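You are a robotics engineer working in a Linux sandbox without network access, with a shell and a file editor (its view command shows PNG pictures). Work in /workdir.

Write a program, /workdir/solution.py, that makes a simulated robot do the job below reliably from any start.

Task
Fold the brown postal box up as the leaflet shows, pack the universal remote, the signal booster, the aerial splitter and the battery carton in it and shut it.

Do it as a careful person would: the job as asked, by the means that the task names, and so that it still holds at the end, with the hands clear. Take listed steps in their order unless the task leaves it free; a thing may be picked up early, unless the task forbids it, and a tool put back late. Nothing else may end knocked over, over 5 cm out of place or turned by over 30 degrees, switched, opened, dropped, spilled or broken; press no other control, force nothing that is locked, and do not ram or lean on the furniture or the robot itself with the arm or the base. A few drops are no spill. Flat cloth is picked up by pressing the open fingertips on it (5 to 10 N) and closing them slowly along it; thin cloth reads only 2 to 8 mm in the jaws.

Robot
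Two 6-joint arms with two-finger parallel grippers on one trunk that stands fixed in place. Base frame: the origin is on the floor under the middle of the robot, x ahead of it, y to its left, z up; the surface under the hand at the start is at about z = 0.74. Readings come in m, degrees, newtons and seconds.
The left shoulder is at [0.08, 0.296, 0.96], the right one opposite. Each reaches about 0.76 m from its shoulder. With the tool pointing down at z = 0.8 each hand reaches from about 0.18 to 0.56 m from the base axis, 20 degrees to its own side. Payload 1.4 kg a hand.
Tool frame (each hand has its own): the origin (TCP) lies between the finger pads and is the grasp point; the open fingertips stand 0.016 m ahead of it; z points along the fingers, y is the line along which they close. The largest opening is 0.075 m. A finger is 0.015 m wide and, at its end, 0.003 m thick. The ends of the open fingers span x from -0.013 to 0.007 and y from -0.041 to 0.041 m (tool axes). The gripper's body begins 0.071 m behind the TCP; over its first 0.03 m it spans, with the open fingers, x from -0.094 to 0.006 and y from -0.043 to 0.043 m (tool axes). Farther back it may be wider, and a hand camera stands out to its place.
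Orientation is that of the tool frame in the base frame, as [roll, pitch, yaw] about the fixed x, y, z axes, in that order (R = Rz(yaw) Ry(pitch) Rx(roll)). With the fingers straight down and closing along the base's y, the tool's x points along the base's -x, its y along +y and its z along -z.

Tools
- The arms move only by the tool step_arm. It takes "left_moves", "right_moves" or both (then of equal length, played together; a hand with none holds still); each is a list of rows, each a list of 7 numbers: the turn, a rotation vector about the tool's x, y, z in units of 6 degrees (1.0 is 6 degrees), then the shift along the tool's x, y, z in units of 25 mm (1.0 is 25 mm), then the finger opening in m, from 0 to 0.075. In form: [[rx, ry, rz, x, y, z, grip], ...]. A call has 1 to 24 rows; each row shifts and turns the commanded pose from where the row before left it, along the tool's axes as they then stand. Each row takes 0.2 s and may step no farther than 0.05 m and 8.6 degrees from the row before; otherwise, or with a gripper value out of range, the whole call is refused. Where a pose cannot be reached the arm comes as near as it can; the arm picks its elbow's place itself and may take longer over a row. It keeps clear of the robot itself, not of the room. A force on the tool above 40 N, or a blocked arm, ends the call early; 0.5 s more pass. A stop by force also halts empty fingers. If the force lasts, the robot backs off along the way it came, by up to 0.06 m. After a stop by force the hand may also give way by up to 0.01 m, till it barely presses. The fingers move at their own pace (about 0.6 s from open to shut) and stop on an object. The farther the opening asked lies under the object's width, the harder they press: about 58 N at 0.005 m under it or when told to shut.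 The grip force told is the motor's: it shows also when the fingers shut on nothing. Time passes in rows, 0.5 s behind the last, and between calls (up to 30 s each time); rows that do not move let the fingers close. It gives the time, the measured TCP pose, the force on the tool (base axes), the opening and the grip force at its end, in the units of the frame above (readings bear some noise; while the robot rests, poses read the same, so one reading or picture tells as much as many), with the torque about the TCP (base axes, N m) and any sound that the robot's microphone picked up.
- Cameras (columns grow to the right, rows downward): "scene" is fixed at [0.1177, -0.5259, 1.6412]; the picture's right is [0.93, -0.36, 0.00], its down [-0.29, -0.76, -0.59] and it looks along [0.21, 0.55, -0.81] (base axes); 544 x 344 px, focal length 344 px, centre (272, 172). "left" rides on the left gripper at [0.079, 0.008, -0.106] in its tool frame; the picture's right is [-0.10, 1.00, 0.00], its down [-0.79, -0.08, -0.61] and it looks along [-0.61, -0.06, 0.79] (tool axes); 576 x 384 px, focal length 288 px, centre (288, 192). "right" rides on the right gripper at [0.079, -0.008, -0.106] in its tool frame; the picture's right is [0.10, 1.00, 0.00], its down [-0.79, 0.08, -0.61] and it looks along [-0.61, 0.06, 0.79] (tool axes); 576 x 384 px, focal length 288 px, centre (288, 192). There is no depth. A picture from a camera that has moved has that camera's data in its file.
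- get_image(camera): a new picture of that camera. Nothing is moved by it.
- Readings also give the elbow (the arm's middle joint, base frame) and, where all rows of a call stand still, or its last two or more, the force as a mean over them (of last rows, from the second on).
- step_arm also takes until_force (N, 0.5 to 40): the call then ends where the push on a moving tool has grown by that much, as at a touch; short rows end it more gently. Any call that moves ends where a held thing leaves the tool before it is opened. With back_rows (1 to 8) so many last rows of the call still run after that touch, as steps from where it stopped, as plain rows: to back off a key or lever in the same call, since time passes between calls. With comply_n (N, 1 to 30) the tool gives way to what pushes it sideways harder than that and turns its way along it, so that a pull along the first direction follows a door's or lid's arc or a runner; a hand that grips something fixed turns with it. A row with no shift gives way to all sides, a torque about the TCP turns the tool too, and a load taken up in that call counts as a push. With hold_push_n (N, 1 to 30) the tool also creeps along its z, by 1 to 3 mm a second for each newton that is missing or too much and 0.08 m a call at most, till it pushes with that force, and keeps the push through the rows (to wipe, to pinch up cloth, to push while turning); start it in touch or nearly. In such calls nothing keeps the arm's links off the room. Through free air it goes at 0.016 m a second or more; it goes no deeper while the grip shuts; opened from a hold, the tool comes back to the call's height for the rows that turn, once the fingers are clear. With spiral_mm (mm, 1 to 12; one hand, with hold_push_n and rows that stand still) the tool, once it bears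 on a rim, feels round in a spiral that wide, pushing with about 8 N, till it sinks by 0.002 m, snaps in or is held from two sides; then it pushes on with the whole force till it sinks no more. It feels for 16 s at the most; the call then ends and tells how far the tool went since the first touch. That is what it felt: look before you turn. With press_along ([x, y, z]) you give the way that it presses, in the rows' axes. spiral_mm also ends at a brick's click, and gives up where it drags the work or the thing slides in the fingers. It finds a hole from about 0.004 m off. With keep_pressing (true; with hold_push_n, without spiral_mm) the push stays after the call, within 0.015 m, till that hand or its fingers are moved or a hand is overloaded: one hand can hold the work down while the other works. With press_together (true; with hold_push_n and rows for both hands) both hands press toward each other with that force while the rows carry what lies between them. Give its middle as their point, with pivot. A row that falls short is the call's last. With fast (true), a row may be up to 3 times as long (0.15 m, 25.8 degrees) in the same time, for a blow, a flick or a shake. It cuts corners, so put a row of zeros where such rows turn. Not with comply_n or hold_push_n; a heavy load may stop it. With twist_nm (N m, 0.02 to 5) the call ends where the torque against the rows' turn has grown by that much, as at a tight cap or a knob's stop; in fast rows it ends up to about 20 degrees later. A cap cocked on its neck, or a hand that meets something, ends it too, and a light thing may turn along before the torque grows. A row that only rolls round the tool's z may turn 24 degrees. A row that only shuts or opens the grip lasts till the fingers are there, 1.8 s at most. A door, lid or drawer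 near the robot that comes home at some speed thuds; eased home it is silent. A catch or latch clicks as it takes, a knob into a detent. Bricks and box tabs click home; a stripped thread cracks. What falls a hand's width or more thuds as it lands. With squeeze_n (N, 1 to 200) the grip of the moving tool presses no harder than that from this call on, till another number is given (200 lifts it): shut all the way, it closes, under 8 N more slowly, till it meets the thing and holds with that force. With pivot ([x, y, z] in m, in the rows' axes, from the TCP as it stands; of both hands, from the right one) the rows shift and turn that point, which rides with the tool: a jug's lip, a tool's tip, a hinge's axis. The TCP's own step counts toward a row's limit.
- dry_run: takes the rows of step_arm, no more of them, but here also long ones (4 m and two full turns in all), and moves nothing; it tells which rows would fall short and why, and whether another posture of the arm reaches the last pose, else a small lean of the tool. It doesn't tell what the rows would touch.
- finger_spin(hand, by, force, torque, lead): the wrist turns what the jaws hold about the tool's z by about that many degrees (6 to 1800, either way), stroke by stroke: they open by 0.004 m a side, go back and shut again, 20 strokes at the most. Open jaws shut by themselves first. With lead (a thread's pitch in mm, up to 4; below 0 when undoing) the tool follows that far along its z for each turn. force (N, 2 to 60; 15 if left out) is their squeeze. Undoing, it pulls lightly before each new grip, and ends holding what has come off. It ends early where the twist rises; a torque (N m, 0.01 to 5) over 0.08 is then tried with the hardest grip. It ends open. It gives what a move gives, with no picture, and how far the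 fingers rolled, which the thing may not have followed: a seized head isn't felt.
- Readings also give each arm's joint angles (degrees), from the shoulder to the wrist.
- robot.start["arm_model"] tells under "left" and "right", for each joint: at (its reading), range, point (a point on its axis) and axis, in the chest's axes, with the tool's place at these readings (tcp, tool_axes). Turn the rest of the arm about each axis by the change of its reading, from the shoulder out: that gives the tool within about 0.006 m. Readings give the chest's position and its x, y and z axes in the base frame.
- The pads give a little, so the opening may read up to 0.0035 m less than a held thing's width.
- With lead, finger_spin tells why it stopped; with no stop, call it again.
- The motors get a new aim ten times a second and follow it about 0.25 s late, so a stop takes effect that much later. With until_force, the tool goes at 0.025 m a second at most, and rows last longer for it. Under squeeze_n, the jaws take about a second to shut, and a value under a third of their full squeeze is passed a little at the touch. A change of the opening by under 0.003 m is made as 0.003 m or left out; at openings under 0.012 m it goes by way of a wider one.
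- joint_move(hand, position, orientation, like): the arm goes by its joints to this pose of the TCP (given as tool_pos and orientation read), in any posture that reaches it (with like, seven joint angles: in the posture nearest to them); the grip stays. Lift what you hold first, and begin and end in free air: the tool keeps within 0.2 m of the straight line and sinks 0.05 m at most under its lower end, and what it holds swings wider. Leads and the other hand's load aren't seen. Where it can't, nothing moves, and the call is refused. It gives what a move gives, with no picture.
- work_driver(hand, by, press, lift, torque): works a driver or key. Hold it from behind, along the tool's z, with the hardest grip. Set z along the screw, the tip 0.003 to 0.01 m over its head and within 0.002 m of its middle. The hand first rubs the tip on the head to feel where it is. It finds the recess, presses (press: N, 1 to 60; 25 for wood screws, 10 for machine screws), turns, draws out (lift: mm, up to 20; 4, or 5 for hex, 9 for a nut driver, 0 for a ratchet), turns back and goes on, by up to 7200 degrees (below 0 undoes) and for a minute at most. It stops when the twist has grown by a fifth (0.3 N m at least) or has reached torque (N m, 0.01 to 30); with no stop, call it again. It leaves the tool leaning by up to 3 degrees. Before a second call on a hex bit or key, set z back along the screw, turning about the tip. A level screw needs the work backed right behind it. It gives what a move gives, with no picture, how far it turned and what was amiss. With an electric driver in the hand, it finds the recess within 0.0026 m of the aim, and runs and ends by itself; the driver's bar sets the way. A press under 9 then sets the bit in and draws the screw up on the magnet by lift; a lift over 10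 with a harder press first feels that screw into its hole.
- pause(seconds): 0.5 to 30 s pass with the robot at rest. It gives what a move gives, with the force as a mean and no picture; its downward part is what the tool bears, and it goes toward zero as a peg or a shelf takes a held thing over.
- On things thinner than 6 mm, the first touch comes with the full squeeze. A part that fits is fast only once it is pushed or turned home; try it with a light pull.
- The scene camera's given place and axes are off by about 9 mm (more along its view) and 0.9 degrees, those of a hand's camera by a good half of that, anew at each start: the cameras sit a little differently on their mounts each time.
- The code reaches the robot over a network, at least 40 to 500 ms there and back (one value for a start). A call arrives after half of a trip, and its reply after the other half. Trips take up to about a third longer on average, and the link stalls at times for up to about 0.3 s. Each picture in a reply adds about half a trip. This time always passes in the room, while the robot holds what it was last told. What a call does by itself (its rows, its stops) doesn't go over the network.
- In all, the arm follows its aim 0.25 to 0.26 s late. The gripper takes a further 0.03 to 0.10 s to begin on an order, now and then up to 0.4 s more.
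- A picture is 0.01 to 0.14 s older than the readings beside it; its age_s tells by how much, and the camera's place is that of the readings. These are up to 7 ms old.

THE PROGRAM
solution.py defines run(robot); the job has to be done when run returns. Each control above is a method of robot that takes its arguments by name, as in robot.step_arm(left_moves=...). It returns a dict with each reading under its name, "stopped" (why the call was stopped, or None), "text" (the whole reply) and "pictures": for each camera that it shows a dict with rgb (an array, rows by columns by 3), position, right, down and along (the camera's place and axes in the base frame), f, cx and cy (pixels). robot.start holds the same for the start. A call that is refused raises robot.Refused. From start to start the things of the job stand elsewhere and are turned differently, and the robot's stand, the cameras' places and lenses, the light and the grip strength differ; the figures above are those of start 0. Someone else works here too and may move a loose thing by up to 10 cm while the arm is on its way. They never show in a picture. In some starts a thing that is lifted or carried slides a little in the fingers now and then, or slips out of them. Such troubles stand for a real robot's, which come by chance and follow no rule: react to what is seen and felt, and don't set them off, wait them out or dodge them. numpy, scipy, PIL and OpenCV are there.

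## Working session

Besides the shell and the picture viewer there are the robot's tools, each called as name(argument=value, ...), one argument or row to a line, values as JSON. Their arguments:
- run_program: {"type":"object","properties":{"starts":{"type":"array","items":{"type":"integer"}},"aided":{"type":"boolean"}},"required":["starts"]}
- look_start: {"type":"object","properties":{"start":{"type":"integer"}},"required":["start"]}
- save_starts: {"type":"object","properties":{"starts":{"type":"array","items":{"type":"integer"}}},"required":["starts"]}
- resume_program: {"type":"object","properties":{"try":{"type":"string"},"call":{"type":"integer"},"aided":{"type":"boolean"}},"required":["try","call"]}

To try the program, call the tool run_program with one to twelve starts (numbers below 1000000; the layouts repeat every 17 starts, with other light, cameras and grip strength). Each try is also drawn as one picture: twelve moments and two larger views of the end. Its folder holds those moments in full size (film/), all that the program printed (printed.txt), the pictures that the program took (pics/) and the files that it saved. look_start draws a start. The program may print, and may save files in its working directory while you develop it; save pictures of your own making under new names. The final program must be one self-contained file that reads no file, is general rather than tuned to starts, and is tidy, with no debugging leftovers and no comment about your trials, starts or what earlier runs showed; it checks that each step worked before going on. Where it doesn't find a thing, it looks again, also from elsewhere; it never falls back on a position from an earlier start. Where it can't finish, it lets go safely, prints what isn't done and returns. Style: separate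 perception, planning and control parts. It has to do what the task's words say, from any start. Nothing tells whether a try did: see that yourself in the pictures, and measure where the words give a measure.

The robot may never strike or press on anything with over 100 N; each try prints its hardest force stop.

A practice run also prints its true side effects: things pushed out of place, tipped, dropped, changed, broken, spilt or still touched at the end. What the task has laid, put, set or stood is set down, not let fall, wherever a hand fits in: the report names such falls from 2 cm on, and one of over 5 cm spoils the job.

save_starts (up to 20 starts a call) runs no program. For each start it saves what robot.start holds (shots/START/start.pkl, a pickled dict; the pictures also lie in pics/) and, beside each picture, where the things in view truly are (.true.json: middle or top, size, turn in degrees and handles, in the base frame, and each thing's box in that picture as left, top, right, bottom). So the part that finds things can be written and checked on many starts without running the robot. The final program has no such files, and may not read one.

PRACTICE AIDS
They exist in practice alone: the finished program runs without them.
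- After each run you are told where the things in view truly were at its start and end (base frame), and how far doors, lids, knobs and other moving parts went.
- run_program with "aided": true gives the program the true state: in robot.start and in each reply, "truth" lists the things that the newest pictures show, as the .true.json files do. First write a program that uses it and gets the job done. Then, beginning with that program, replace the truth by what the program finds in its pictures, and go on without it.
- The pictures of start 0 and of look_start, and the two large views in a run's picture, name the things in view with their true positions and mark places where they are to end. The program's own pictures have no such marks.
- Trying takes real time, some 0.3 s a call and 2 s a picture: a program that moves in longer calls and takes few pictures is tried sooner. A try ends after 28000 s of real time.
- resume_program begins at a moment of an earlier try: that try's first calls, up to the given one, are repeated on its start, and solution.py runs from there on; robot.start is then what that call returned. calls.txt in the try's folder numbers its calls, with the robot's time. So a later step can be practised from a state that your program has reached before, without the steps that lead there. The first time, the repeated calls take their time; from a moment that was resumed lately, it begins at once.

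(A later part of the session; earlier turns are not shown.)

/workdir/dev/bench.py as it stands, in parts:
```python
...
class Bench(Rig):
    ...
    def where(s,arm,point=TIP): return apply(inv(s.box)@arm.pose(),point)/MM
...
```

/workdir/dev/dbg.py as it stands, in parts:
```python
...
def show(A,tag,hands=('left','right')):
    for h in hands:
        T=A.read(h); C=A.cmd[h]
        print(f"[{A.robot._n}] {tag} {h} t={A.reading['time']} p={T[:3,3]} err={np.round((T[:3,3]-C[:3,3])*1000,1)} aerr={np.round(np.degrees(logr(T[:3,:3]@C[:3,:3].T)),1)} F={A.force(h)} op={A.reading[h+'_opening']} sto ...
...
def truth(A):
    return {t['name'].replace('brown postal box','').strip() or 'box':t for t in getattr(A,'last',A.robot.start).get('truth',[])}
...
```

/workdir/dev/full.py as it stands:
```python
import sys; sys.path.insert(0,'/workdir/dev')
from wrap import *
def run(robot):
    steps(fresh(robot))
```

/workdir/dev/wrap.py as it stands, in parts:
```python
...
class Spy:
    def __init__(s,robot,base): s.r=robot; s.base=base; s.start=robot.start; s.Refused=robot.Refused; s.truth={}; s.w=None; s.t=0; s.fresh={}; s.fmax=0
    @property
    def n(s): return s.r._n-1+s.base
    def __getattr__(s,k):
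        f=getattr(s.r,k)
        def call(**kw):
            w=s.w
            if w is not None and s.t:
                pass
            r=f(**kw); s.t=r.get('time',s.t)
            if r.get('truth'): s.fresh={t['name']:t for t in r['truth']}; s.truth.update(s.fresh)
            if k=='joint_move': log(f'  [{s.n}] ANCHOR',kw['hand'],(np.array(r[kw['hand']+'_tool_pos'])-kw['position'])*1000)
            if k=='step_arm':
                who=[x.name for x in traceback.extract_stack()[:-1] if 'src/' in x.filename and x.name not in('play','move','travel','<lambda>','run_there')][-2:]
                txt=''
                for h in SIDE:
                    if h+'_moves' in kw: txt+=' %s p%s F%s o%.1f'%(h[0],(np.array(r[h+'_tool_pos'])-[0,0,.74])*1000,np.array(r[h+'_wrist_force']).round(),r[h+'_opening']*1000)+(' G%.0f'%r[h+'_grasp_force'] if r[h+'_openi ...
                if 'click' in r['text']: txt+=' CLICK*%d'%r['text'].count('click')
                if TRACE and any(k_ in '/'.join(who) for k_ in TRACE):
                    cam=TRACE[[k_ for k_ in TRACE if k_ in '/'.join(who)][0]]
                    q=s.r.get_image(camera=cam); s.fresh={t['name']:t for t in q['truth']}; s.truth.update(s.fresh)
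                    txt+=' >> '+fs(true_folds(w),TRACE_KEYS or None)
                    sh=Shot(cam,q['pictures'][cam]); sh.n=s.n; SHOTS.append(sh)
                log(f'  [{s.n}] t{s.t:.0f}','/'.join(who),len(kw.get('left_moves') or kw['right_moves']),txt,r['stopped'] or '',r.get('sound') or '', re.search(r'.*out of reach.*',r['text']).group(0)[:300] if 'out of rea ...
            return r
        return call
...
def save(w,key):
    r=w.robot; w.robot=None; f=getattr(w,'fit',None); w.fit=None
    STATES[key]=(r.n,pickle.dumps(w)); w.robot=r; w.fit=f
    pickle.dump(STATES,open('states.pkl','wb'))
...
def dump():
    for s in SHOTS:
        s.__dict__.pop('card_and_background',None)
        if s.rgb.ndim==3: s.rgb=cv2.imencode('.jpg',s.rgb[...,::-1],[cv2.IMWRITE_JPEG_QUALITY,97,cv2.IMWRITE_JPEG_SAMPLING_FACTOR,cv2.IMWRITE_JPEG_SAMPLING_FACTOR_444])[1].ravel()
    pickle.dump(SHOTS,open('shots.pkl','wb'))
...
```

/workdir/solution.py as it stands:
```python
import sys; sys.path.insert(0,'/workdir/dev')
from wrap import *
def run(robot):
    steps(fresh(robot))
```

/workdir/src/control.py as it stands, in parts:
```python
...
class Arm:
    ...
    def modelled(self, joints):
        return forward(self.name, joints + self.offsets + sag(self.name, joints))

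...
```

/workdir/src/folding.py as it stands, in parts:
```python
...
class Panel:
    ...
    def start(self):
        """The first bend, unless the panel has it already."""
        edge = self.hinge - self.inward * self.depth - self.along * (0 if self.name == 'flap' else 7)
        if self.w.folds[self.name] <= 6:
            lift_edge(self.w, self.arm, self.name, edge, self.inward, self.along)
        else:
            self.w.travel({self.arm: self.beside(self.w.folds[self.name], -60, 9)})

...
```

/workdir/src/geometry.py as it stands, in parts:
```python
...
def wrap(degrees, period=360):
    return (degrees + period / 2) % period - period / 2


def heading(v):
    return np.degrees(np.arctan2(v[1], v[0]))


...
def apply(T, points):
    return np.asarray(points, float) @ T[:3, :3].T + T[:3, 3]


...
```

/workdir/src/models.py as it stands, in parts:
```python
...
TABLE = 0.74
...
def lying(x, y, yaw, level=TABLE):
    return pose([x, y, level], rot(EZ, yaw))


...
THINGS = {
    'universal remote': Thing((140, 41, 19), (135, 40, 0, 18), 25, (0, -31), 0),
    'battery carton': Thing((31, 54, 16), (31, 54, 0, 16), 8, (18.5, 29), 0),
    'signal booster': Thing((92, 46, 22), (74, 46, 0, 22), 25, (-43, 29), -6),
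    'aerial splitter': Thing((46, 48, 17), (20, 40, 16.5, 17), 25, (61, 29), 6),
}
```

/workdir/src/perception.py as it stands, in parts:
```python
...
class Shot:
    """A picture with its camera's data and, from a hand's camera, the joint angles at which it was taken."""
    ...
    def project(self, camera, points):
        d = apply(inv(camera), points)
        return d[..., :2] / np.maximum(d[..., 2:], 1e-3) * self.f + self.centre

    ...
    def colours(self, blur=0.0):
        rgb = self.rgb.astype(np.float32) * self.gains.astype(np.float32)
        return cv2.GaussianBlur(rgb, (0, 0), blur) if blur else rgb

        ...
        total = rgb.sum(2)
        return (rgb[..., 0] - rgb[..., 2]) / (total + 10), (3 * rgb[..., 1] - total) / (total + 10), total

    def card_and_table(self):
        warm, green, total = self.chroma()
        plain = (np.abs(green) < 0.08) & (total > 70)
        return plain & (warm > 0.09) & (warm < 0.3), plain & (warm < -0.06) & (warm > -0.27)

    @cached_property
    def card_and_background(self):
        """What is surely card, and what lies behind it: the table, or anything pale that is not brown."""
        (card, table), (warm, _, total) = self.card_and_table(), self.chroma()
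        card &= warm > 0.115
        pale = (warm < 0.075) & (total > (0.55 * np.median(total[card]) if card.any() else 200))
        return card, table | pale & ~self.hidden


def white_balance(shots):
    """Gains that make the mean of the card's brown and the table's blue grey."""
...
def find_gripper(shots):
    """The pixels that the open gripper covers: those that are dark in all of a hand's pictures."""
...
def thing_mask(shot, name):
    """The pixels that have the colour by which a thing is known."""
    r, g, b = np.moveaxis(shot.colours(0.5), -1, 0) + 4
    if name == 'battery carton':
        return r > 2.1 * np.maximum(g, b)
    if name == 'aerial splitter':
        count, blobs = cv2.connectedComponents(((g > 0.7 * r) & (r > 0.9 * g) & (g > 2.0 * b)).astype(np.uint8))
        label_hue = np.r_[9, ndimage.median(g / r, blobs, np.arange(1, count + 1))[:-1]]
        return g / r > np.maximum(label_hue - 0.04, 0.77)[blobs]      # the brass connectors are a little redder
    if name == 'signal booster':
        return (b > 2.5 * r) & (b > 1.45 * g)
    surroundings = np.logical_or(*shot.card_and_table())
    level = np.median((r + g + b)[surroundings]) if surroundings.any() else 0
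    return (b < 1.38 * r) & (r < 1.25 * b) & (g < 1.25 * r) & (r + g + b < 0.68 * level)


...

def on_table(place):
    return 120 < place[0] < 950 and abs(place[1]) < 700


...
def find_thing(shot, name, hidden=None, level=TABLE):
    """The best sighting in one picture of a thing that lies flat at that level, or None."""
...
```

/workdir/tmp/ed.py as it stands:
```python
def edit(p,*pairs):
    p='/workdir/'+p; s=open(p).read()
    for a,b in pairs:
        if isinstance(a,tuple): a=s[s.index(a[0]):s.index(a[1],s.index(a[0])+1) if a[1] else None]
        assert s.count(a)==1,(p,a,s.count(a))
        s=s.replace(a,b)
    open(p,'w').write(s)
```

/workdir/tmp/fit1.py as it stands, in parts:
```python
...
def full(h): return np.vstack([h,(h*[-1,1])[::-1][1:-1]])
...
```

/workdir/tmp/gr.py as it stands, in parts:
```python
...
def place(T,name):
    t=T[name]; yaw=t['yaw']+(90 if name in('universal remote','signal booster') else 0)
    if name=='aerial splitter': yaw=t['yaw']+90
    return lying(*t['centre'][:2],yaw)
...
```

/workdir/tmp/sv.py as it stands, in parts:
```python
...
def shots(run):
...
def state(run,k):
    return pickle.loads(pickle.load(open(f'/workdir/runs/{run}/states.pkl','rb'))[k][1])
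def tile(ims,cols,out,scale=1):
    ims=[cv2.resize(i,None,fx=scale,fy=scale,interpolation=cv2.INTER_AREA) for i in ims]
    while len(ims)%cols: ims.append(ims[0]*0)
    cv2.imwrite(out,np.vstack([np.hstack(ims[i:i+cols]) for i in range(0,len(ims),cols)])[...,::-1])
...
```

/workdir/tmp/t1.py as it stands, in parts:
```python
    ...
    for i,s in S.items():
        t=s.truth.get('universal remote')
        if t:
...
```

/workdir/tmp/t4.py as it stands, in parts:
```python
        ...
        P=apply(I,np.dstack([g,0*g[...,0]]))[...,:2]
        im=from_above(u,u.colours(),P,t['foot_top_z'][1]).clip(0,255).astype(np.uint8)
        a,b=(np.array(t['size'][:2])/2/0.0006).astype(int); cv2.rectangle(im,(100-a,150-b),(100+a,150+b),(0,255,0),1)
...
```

View /workdir/tmp/v.png

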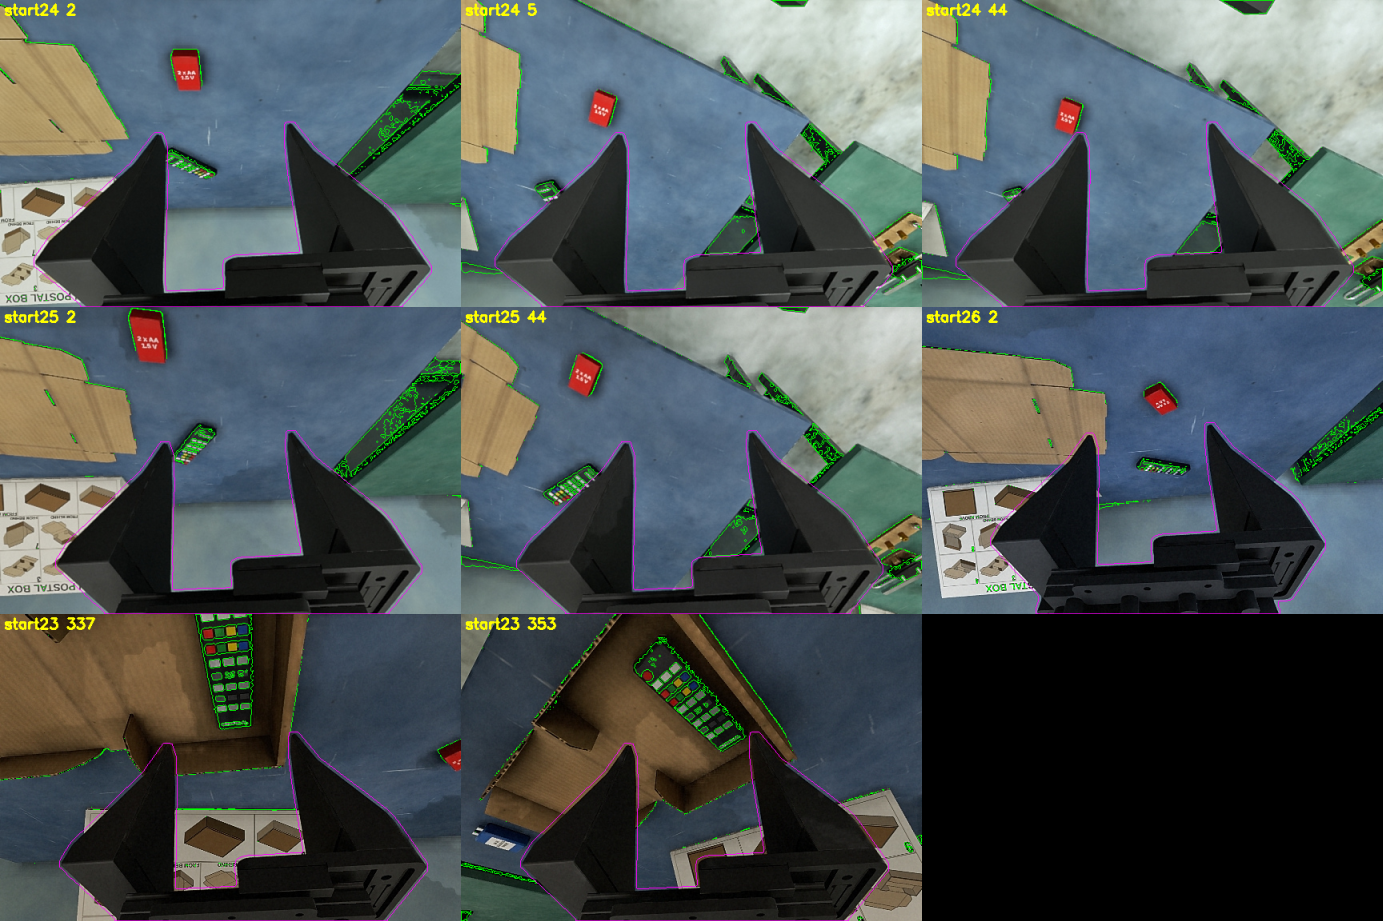

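```bash
cd /workdir/tmp && cat > mkset.py <<'EOF'
# builds set.pkl: located shots (jpeg) with true places of the things
from sv import *
import glob
out=[]
for d in sorted(glob.glob('/workdir/runs/*/shots.pkl')):
    run=d.split('/')[-2]
    if int(run[:3]) not in (44,45,48,54) and int(run[:3])<61: continue
    try:
        S=pickle.load(open(d,'rb')); st=pickle.load(open(d.replace('shots','states'),'rb')); W=pickle.loads(st[max(st)][1])
    except Exception as e: print(run,e); continue
    G=getattr(W,'gauge',np.eye(4)); n=0
    if len(S)>100 and not hasattr(W,'gauge'): S=S[:30]
    for s in S:
        if not hasattr(s,'truth') or s.name not in SIDE or not hasattr(s,'hidden'): continue
        arm=W.arms[s.name]
        if hasattr(W,'gauge'):
            s.camera,s.gains=arm.modelled(s.joints)@arm.mount,arm.gains
            if not s.hidden.any(): s.hidden=arm.hidden
            elif s.hidden.sum()!=arm.hidden.sum(): continue
        elif not s.hidden.any(): s.hidden=next(q.hidden for q in S if q.name==s.name and q.hidden.any()) if any(q.name==s.name and q.hidden.any() for q in S) else find_gripper([type('o',(),{'rgb':cv2.imdecode(q.rgb,1)}) for q in S if q.name==s.name])
        tr={}
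        for name in THINGS:
            t=s.truth.get(name)
            if t and t.get('tilt',0)<3 and t['foot_top_z'][0]<0.745:
                c=apply(G,t['centre']); tr[name]=(c[0],c[1],t['yaw']+heading(G[:,0])+90*(name in('universal remote','signal booster')),t['foot_top_z'][0])
            elif t: tr[name]=None
        if s.rgb.ndim==3: s.rgb=cv2.imencode('.jpg',s.rgb[...,::-1],[cv2.IMWRITE_JPEG_QUALITY,97,cv2.IMWRITE_JPEG_SAMPLING_FACTOR,cv2.IMWRITE_JPEG_SAMPLING_FACTOR_444])[1].ravel()
        for k in ('ctx','args','tf','truth','card_and_background'): s.__dict__.pop(k,None)
        s.tr,s.run,s.hid=tr,run,np.packbits(s.hidden); del s.hidden; out.append(s); n+=1
    print(run,n,end='; ')
pickle.dump(out,open('set.pkl','wb')); print(len(out))
EOF
python3 mkset.py; cat > ev.py <<'EOF'
# ev.py thing [stride]: detection statistics on set.pkl
from sv import *
from multiprocessing import Pool
name=[n for n in THINGS if sys.argv[1] in n][0]; stride=int(sys.argv[2]) if len(sys.argv)>2 else 1
D=pickle.load(open('set.pkl','rb'))
def load(i):
    import copy
    s=copy.copy(D[i]); s.rgb=cv2.imdecode(s.rgb,1)[...,::-1].copy(); s.hidden=np.unpackbits(s.hid).reshape(384,576)>0; return s
def one(i):
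    cv2.setNumThreads(1)
    s=load(i); t=s.tr.get(name,0)
    if t is None: return None
    share=area=0
    if t:
        P=lying(*t); c=s.project(s.camera,apply(P,THINGS[name].seen)).astype(np.float32); h=cv2.convexHull(c)[:,0]
        if apply(inv(s.camera),P[:3,3])[2]>0.03:
            m=cv2.fillConvexPoly(np.zeros((384,576),np.uint8),np.round(h).astype(np.int32),1)>0; area=(m&~s.hidden).sum(); share=min(1,area/cv2.contourArea(h))
    r=find_thing(s,name,s.hidden,t[3] if t else TABLE)
    if r is None or r.quality<1.5: return i,share,area,0,0,0,0,0
    e=np.linalg.norm(r.place[:2,3]-t[:2])/MM if t else 999
    return i,share,area,r.quality,e,abs(wrap(heading(r.place[:,0])-t[2],90)) if t else 0,r.overlap,r.share
if __name__=='__main__':
    with Pool(2) as p: R=np.array([r for r in p.map(one,range(0,len(D),stride),20) if r])
    np.save('ev.npy',R); tag=lambda r:f'{int(r[0])}'
    for lo,hi in ((100,600),(600,1500),(1500,4000),(4000,1e9)):
        v=R[(R[:,1]>.85)&(R[:,2]>=lo)&(R[:,2]<hi)]; f=v[v[:,3]>0]
        if len(f): print(f'area {lo}+: {len(v)} found {len(f)} err med {np.median(f[:,4]):.1f} p95 {np.percentile(f[:,4],95):.1f} ang p95 {np.percentile(f[:,5],95):.1f} ov p5 {np.percentile(f[:,6],5):.2f} missed',' '.join(map(tag,v[v[:,3]==0][:14])))
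    bad=R[(R[:,3]>0)&(R[:,4]>np.where(R[:,2]>4000,12,35))]
    print('wrong',len(bad),' '.join(f'{int(r[0])}:q{r[3]:.0f}e{r[4]:.0f}s{r[7]:.1f}' for r in bad[np.argsort(-bad[:,3])][:16]))
EOF
time python3 ev.py remote 2
```

```text
044_start1 0; 045_start1 0; 045_start10 0; 045_start2 0; 045_start3 0; 045_start4 0; 045_start5 0; 048_start1 73; 048_start10 95; 048_start2 81; 048_start3 99; 048_start4 119; 048_start5 77; 048_start7 58; 048_start9 34; 054_start11 90; 054_start12 60; 054_start13 40; 054_start14 63; 054_start15 63; 054_start16 71; 054_start6 114; 054_start8 65; 061_start20 74; 061_start21 65; 061_start23 172; 061_start24 30; 061_start25 30; 061_start26 116; 1689
area 600+: 25 found 4 err med 7.8 p95 11.1 ang p95 18.5 ov p5 0.69 missed 106 178 180 480 554 556 740 774 776 778 884 900 1028 1034
area 1500+: 68 found 30 err med 15.8 p95 31.8 ang p95 7.7 ov p5 0.53 missed 32 64 72 86 132 144 168 172 228 240 248 264 266 324
area 4000+: 70 found 43 err med 4.5 p95 32.7 ang p95 2.8 ov p5 0.54 missed 62 68 274 312 330 342 348 360 384 504 528 542 636 724
wrong 21 1386:q20e530s0.9 1082:q17e527s1.0 288:q17e20s1.0 1396:q12e554s1.0 1256:q11e21s1.0 1376:q10e1160s0.8 706:q8e406s1.0 444:q8e460s0.7 310:q8e27s1.0 1252:q8e26s1.0 680:q8e28s1.0 1336:q7e30s0.7 58:q7e31s1.0 500:q5e510s0.7 336:q5e33s1.0 952:q4e47s0.8
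real	0m14.290s
user	0m24.444s
sys	0m3.368s
```

```bash
cd /workdir && cat > tmp/e1.py <<'EOF'
import sys; sys.path.insert(0,'/workdir/tmp')
from ed import edit
edit('src/perception.py',
("""    return (b < 1.38 * r) & (r < 1.25 * b) & (g < 1.25 * r) & (r + g + b < 0.68 * level)
""","""    grey = (b < 1.33 * r) & (r < 1.25 * b) & (g < 1.25 * r)
    body = grey & (r + g + b < 0.75 * level) & ~shot.hidden
    return grey & (cv2.morphologyEx(body.astype(np.uint8), cv2.MORPH_CLOSE, np.ones((19, 19))) > 0)
"""))
EOF
python3 tmp/e1.py; cd tmp; python3 ev.py remote 2
cat > show.py <<'EOF'
# show.py thing cols idx... : crops with mask outline (green), fit (red), truth (yellow)
import sys; idx=[int(a) for a in sys.argv[3:]]; cols=int(sys.argv[2]); sys.argv=sys.argv[:2]
from ev import *
ims=[]
for i in idx:
    s=load(i); t=s.tr.get(name); im=cv2.resize(s.rgb,None,fx=2,fy=2,interpolation=cv2.INTER_LINEAR); m=(thing_mask(s,name)&~s.hidden).astype(np.uint8)
    cv2.drawContours(im,cv2.findContours(cv2.resize(m,None,fx=2,fy=2,interpolation=0),cv2.RETR_LIST,cv2.CHAIN_APPROX_NONE)[0],-1,(0,255,0),1)
    r=find_thing(s,name,s.hidden,t[3] if t else TABLE); c=None
    for P,col in ((t and lying(*t),(255,255,0)),(r and r.place,(255,0,0))):
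        if P is not None:
            q=s.project(s.camera,apply(P,THINGS[name].seen))*2+.5; c=q.mean(0)
            cv2.polylines(im,[cv2.convexHull(q.astype(np.int32))],True,col,1)
    x,y=np.clip(c-[160,130],0,[1152-320,768-260]).astype(int); im=im[y:y+260,x:x+320].copy()
    cv2.putText(im,f'{i} {s.run[4:]}',(5,18),0,.6,(255,255,0),2); ims.append(im)
tile(ims,cols,'/workdir/tmp/v.png')
EOF
```

```text
area 600+: 25 found 13 err med 10.5 p95 46.0 ang p95 23.0 ov p5 0.54 missed 106 178 180 480 556 884 1046 1072 1548 1554 1564 1584
area 1500+: 68 found 27 err med 12.5 p95 32.1 ang p95 7.4 ov p5 0.53 missed 32 64 72 86 108 132 144 156 168 172 186 228 240 248
area 4000+: 70 found 44 err med 6.7 p95 44.1 ang p95 6.0 ov p5 0.53 missed 62 274 312 330 342 360 378 410 528 542 636 724 772 1118
wrong 33 92:q85e16s1.0 1386:q20e530s0.9 820:q19e315s1.0 648:q18e12s0.9 822:q18e311s1.0 1082:q17e527s1.0 288:q16e22s1.0 386:q16e44s0.9 4:q15e38s1.0 398:q14e44s0.9 1396:q12e555s1.0 1376:q10e1161s0.8 1254:q9e22s1.0 706:q8e406s1.0 444:q8e460s0.7 1336:q7e30s0.7
```

```bash
cd /workdir/tmp; python3 show.py remote 4 106 178 32 64 72 132 62 274 312 342 288 386 4 1386 820 706
```

```text
(no output)
```

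View /workdir/tmp/v.png

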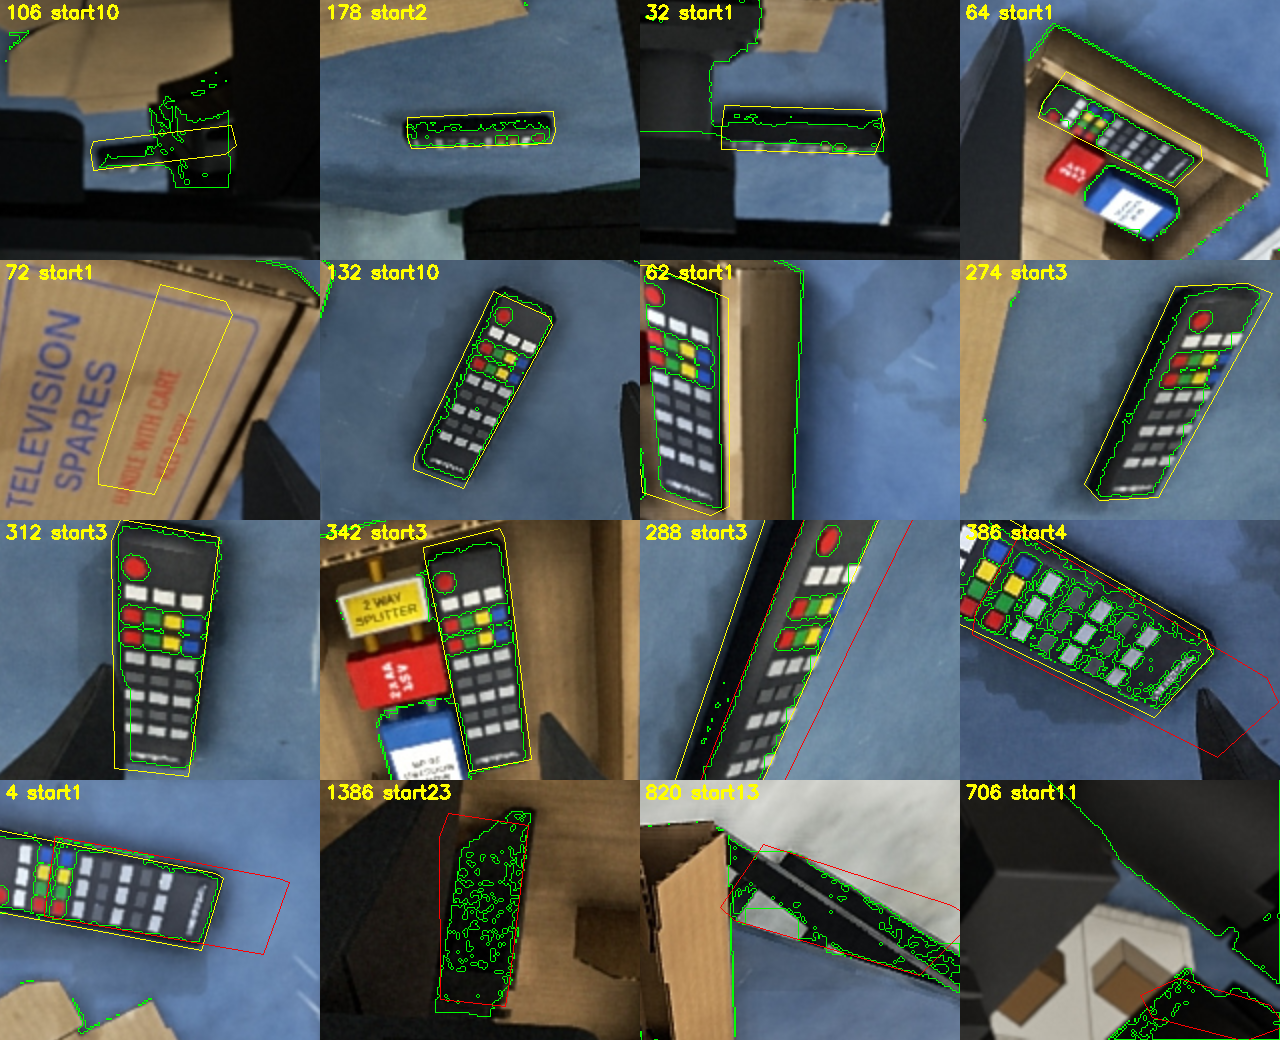

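```bash
cd /workdir && cat > tmp/e1.py <<'EOF'
import sys; sys.path.insert(0,'/workdir/tmp')
from ed import edit
edit('src/perception.py',
(("    surroundings = np.logical_or(*shot.card_and_table())","def on_table"),'''    brightness = (r + g + b) / shot.level
    brown, blue = (r > 1.3 * b) & (r < 1.7 * g) & (r > 1.08 * g) & (g < 2.2 * b), (b > 1.45 * r) & (b < 3 * r) & (b > g)
    body = ~brown & (~blue & (brightness < 0.75) & (r < 1.3 * g) & (b < 1.45 * r) | (brightness < 0.25)) & ~shot.hidden
    return body | ~brown & ~blue & (cv2.morphologyEx(body.astype(np.uint8), cv2.MORPH_CLOSE, np.ones((19, 19))) > 0)


def is_remote(shot, blob, blind):
    """Whether a dark blob has red, green and pale keys and lies on the table or the card."""
    r, g, b = (shot.colours(0.5)[blob] / shot.level).T
    keys = (r - np.maximum(g, b) > 0.08, g - np.maximum(r, b) > 0.03, np.minimum(r, np.minimum(g, b)) > 0.28)
    grown = [cv2.dilate(blob.astype(np.uint8), np.ones((k, k))) > 0 for k in (7, 13)]
    around = np.logical_or(*shot.card_and_table())[grown[1] & ~grown[0] & ~blind]
    return all(0.002 < key.mean() < 0.4 for key in keys) and around.sum() > 0.4 * len(around)


'''),
("""    @cached_property
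    def card_and_background(self):""",'''    @property
    def level(self):
        """How bright the card and the table are."""
        surroundings = np.logical_or(*self.card_and_table())
        return np.median(self.colours()[surroundings].sum(1)) if surroundings.any() else 300

    @cached_property
    def card_and_background(self):'''))
EOF
python3 tmp/e1.py; cd tmp; python3 ev.py remote 2
```

```text
area 600+: 25 found 12 err med 6.2 p95 12.2 ang p95 6.2 ov p5 0.68 missed 106 178 180 480 556 884 1028 1046 1072 1216 1548 1554 1564
area 1500+: 68 found 60 err med 4.3 p95 17.5 ang p95 9.0 ov p5 0.61 missed 32 72 248 266 650 842 1308 1340
area 4000+: 70 found 68 err med 3.0 p95 8.4 ang p95 2.9 ov p5 0.84 missed 1490 1504
wrong 3 346:q7e37s1.0 1420:q2e21s0.7 766:q2e14s0.4
```

```bash
cd /workdir/tmp; python3 show.py remote 4 180 480 556 884 1028 1046 1072 1216 1548 1554 1564 248 650 1490 1504 346
```

```text
(no output)
```

View /workdir/tmp/v.png

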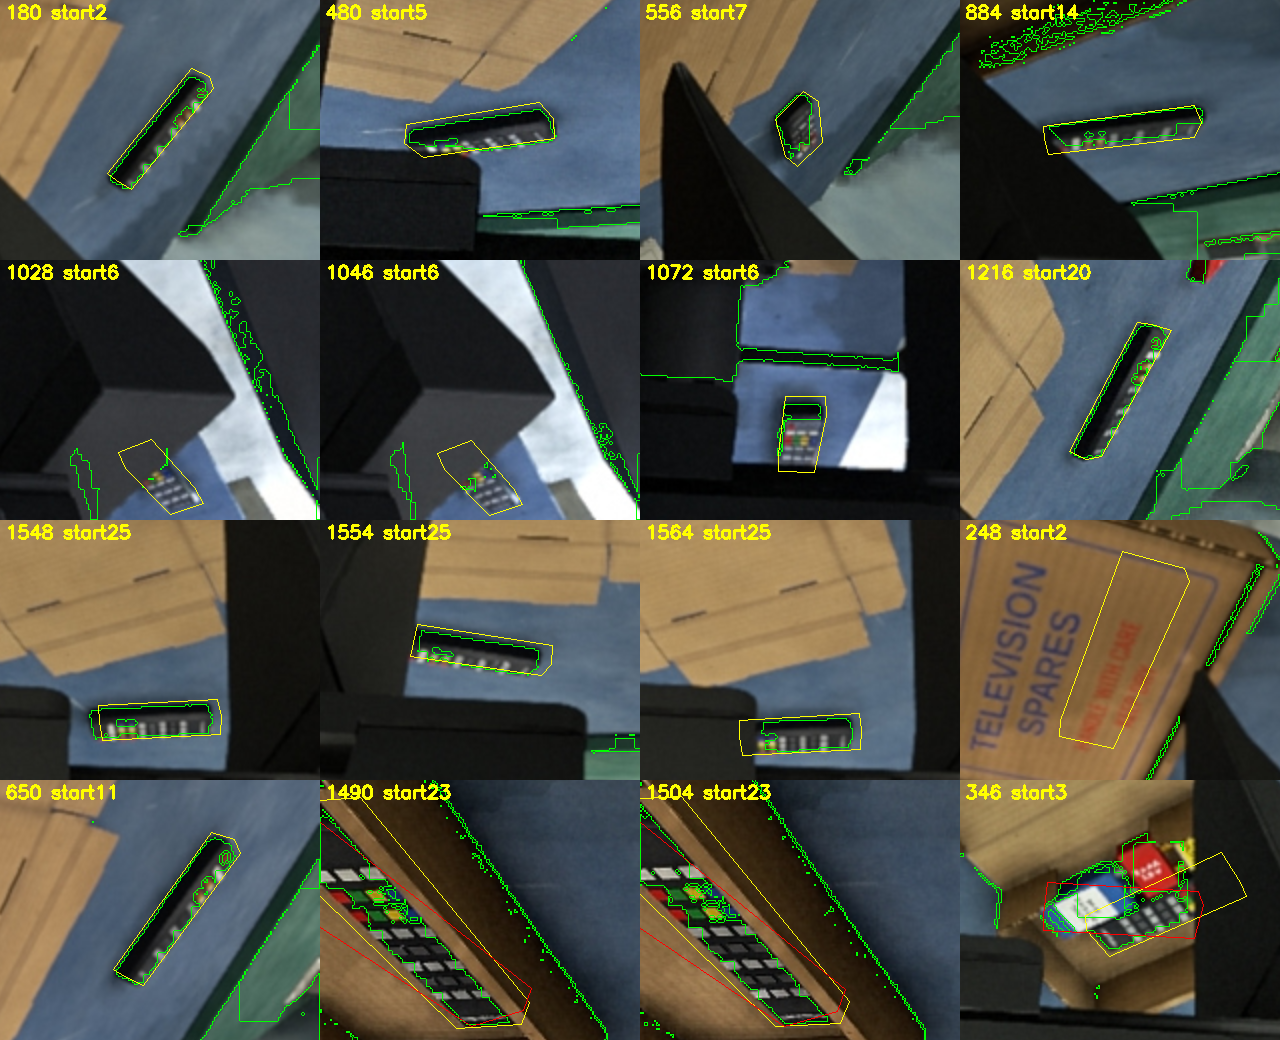

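```bash
cd /workdir/tmp; for t in remote battery booster splitter; do echo "== $t"; python3 ev.py $t 1 | cut -c1-260; python3 - $t <<'EOF'
import sys,pickle,numpy as np
sys.path.insert(0,'/workdir/src'); import job
D=pickle.load(open('set.pkl','rb')); R=np.load('ev.npy'); out=[]
for run in dict.fromkeys(s.run for s in D):
    idx=[i for i,s in enumerate(D) if s.run==run][:18]; v=R[np.isin(R[:,0],idx)]; b=v[v[:,3].argmax()]
    out.append(f'{run[9:]}:n{(v[:,3]>0).sum()}q{b[3]:.0f}e{b[4]:.0f}')
print(' '.join(out))
EOF
done
```

```text
== remote
area 100+: 3 found 1 err med 22.9 p95 22.9 ang p95 4.1 ov p5 0.82 missed 1058 1108
area 600+: 50 found 31 err med 5.7 p95 11.7 ang p95 5.4 ov p5 0.78 missed 106 178 180 183 263 480 556 839 884 1028 1046 1072 1149 1216
area 1500+: 167 found 152 err med 4.3 p95 14.3 ang p95 9.3 ov p5 0.62 missed 32 65 72 248 266 543 650 653 725 842 1219 1275 1308 1340
area 4000+: 130 found 128 err med 3.3 p95 9.9 ang p95 3.1 ov p5 0.70 missed 1490 1504
wrong 8 346:q7e37s1.0 229:q6e38s1.0 241:q4e41s1.0 1557:q3e49s0.6 1433:q2e21s0.7 1420:q2e21s0.7 1447:q2e22s0.7 766:q2e14s0.4
1:n7q34e5 10:n9q77e5 2:n2q36e4 3:n4q44e3 4:n8q55e2 5:n6q56e4 7:n3q17e2 9:n3q21e1 11:n5q49e2 12:n7q40e3 13:n5q37e9 14:n2q51e2 15:n3q43e4 16:n7q52e5 6:n4q49e4 8:n5q26e5 20:n4q42e1 21:n8q58e2 23:n5q50e3 24:n4q20e9 25:n4q17e10 26:n4q31e4
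== battery
area 100+: 51 found 48 err med 7.3 p95 17.8 ang p95 18.0 ov p5 0.70 missed 918 1058 1321
area 600+: 247 found 238 err med 3.9 p95 11.5 ang p95 7.8 ov p5 0.80 missed 72 248 543 672 725 1131 1133 1275 1340
area 1500+: 91 found 91 err med 3.7 p95 10.5 ang p95 5.5 ov p5 0.87 missed 
area 4000+: 43 found 43 err med 3.2 p95 5.1 ang p95 1.1 ov p5 0.91 missed 
wrong 0 
1:n7q21e2 10:n5q21e7 2:n7q28e5 3:n6q41e3 4:n5q30e4 5:n5q17e3 7:n7q26e1 9:n8q28e6 11:n4q34e5 12:n4q41e3 13:n7q22e4 14:n6q25e1 15:n4q33e2 16:n6q19e5 6:n8q23e3 8:n7q33e4 20:n5q39e2 21:n6q29e4 23:n6q26e4 24:n7q27e3 25:n7q35e11 26:n6q25e5
== booster
area 600+: 106 found 97 err med 9.3 p95 18.6 ang p95 14.1 ov p5 0.62 missed 229 250 334 340 346 494 883 922 1332
area 1500+: 187 found 155 err med 4.5 p95 10.1 ang p95 5.8 ov p5 0.68 missed 67 72 76 230 231 242 247 248 326 336 342 543 725 864
area 4000+: 80 found 78 err med 4.3 p95 9.7 ang p95 3.0 ov p5 0.81 missed 876 884
wrong 2 320:q51e13s1.0 1116:q13e22s0.9
1:n6q40e3 10:n5q23e13 2:n8q32e4 3:n5q35e2 4:n5q22e3 5:n7q55e7 7:n5q30e6 9:n3q37e5 11:n2q43e4 12:n5q35e9 13:n7q44e6 14:n7q48e5 15:n2q45e7 16:n4q26e5 6:n6q43e3 8:n6q45e3 20:n7q39e2 21:n5q35e4 23:n7q42e4 24:n5q29e1 25:n6q46e2 26:n4q35e4
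== splitter
area 100+: 243 found 204 err med 3.4 p95 12.3 ang p95 9.1 ov p5 0.65 missed 7 64 119 169 256 355 608 609 646 654 732 733 736 793
area 600+: 123 found 114 err med 3.0 p95 6.2 ang p95 4.8 ov p5 0.78 missed 72 248 543 725 1006 1010 1133 1275 1340
area 1500+: 25 found 25 err med 2.7 p95 4.7 ang p95 1.7 ov p5 0.85 missed 
wrong 0 
1:n5q13e2 10:n7q18e6 2:n1q5e3 3:n5q14e1 4:n5q18e1 5:n3q12e0 7:n6q19e2 9:n5q23e3 11:n4q14e3 12:n2q21e4 13:n3q17e4 14:n1q18e3 15:n5q13e4 16:n4q13e2 6:n6q14e4 8:n5q9e5 20:n5q16e1 21:n5q15e0 23:n5q11e0 24:n6q20e2 25:n2q7e9 26:n6q18e4
```

save_starts(
  starts=[100,101,102,103,104,105,106,107,108,109,110,111,112,113,114,115,116,117,118,119],
)

```text
shots/100: start.pkl, pics/000_scene.true.json, pics/000_right.true.json, pics/000_left.true.json
shots/101: start.pkl, pics/000_scene.true.json, pics/000_right.true.json, pics/000_left.true.json
shots/102: start.pkl, pics/000_scene.true.json, pics/000_right.true.json, pics/000_left.true.json
shots/103: start.pkl, pics/000_scene.true.json, pics/000_right.true.json, pics/000_left.true.json
shots/104: start.pkl, pics/000_scene.true.json, pics/000_right.true.json, pics/000_left.true.json
shots/105: start.pkl, pics/000_scene.true.json, pics/000_right.true.json, pics/000_left.true.json
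shots/106: start.pkl, pics/000_scene.true.json, pics/000_right.true.json, pics/000_left.true.json
shots/107: start.pkl, pics/000_scene.true.json, pics/000_right.true.json, pics/000_left.true.json
shots/108: start.pkl, pics/000_scene.true.json, pics/000_right.true.json, pics/000_left.true.json
shots/109: start.pkl, pics/000_scene.true.json, pics/000_right.true.json, pics/000_left.true.json
shots/110: start.pkl, pics/000_scene.true.json, pics/000_right.true.json, pics/000_left.true.json
shots/111: start.pkl, pics/000_scene.true.json, pics/000_right.true.json, pics/000_left.true.json
shots/112: start.pkl, pics/000_scene.true.json, pics/000_right.true.json, pics/000_left.true.json
shots/113: start.pkl, pics/000_scene.true.json, pics/000_right.true.json, pics/000_left.true.json
shots/114: start.pkl, pics/000_scene.true.json, pics/000_right.true.json, pics/000_left.true.json
shots/115: start.pkl, pics/000_scene.true.json, pics/000_right.true.json, pics/000_left.true.json
shots/116: start.pkl, pics/000_scene.true.json, pics/000_right.true.json, pics/000_left.true.json
shots/117: start.pkl, pics/000_scene.true.json, pics/000_right.true.json, pics/000_left.true.json
shots/118: start.pkl, pics/000_scene.true.json, pics/000_right.true.json, pics/000_left.true.json
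shots/119: start.pkl, pics/000_scene.true.json, pics/000_right.true.json, pics/000_left.true.json
```

```bash
cd /workdir/tmp; cat > st.py <<'EOF'
from sv import *
import json,glob
W=state('061_start20',5); res={n:[0,0,[]] for n in THINGS}; lv=[]
for d in sorted(glob.glob('/workdir/shots/*'),key=lambda p:int(p.split('/')[-1])):
    st=pickle.load(open(d+'/start.pkl','rb')); k=d.split('/')[-1]
    for cam in SIDE:
        s=Shot(cam,st['pictures'][cam]); s.gains=white_balance([s]); s.hidden=cv2.dilate(W.arms[cam].hidden.astype(np.uint8),np.ones((25,25)))>0
        lv.append((round(float(s.level)),k+cam[0],s.gains.round(2)))
        T=json.load(open(f'{d}/pics/000_{cam}.true.json')); T=T if isinstance(T,list) else T.get('things',T.get('truth'))
        T={t['name']:t for t in T}
        for name in THINGS:
            t=T.get(name); r=find_thing(s,name,s.hidden); r=r if r and r.quality>1.5 else None
            if r and (not t or np.linalg.norm(r.place[:2,3]-t['centre'][:2])>.06): res[name][2].append('FALSE'+k+cam[0])
            if t:
                P=lying(*t['centre'][:2],t['yaw']+90*(name in('universal remote','signal booster'))); h=cv2.convexHull(s.project(s.camera,apply(P,THINGS[name].seen*1.6)).astype(np.float32))[:,0]
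                m=cv2.fillConvexPoly(np.zeros((384,576),np.uint8),np.round(h).astype(np.int32),1)>0
                if (m&~s.hidden).sum()>.95*cv2.contourArea(h):
                    res[name][0]+=1; res[name][1]+=r is not None
                    if r is None: res[name][2].append(k+cam[0])
print(res); lv.sort(key=lambda a:a[0]); np.set_printoptions(precision=2); print(lv[:3],lv[-3:]); G=np.array([l[2] for l in lv]); print(G.min(0),G.max(0))
EOF
python3 st.py
```

```text
{'universal remote': [5, 5, ['FALSE2r', 'FALSE111r', 'FALSE118r']], 'battery carton': [22, 21, ['6r', 'FALSE16r', 'FALSE101r', 'FALSE118r']], 'signal booster': [12, 11, ['111l', 'FALSE115l']], 'aerial splitter': [18, 17, ['11l', 'FALSE16l', 'FALSE101l']]}
[(200, '9l', array([0.92, 0.96, 1.13])), (218, '115l', array([1.01, 0.97, 1.01])), (220, '110r', array([1.  , 0.99, 1.02]))] [(382, '112r', array([0.95, 0.98, 1.08])), (389, '3l', array([0.97, 0.96, 1.07])), (405, '1l', array([1.04, 0.98, 0.98]))]
[0.91 0.94 0.97] [1.05 1.   1.13]
```

```bash
cd /workdir/tmp; cat > st2.py <<'EOF'
from sv import *
import json
W=state('061_start20',5); ims=[]
for k,c,n in (('2','right','remote'),('111','right','remote'),('118','right','remote'),('6','right','battery'),('16','right','battery'),('111','left','booster'),('115','left','booster'),('11','left','splitter'),('16','left','splitter')):
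    name=[x for x in THINGS if n in x][0]; st=pickle.load(open(f'/workdir/shots/{k}/start.pkl','rb'))
    s=Shot(c,st['pictures'][c]); s.gains=white_balance([s]); s.hidden=cv2.dilate(W.arms[c].hidden.astype(np.uint8),np.ones((25,25)))>0
    r=find_thing(s,name,s.hidden); im=s.rgb.copy()
    if r: cv2.polylines(im,[cv2.convexHull(s.project(s.camera,apply(r.place,THINGS[name].seen)).astype(np.int32))],True,(255,0,255),2)
    cv2.putText(im,f'{k}{c[0]} {n} {r and round(r.quality,1)}',(5,25),0,.9,(255,255,0),2); ims.append(im)
tile(ims,3,'/workdir/tmp/v.png',.62)
EOF
python3 st2.py
```

```text
(no output)
```

View /workdir/tmp/v.png

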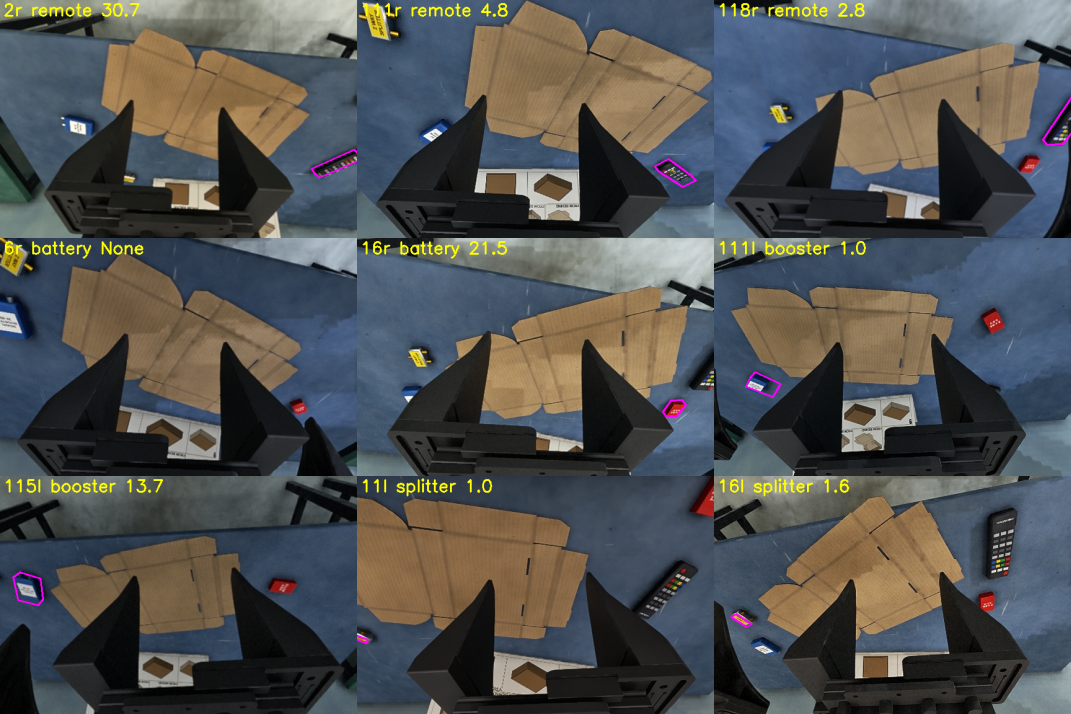

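```bash
cd /workdir
mkdir -p backup/src_062 && cp src/*.py backup/src_062/; cp dev/full.py solution.py
```

```text
(no output)
```

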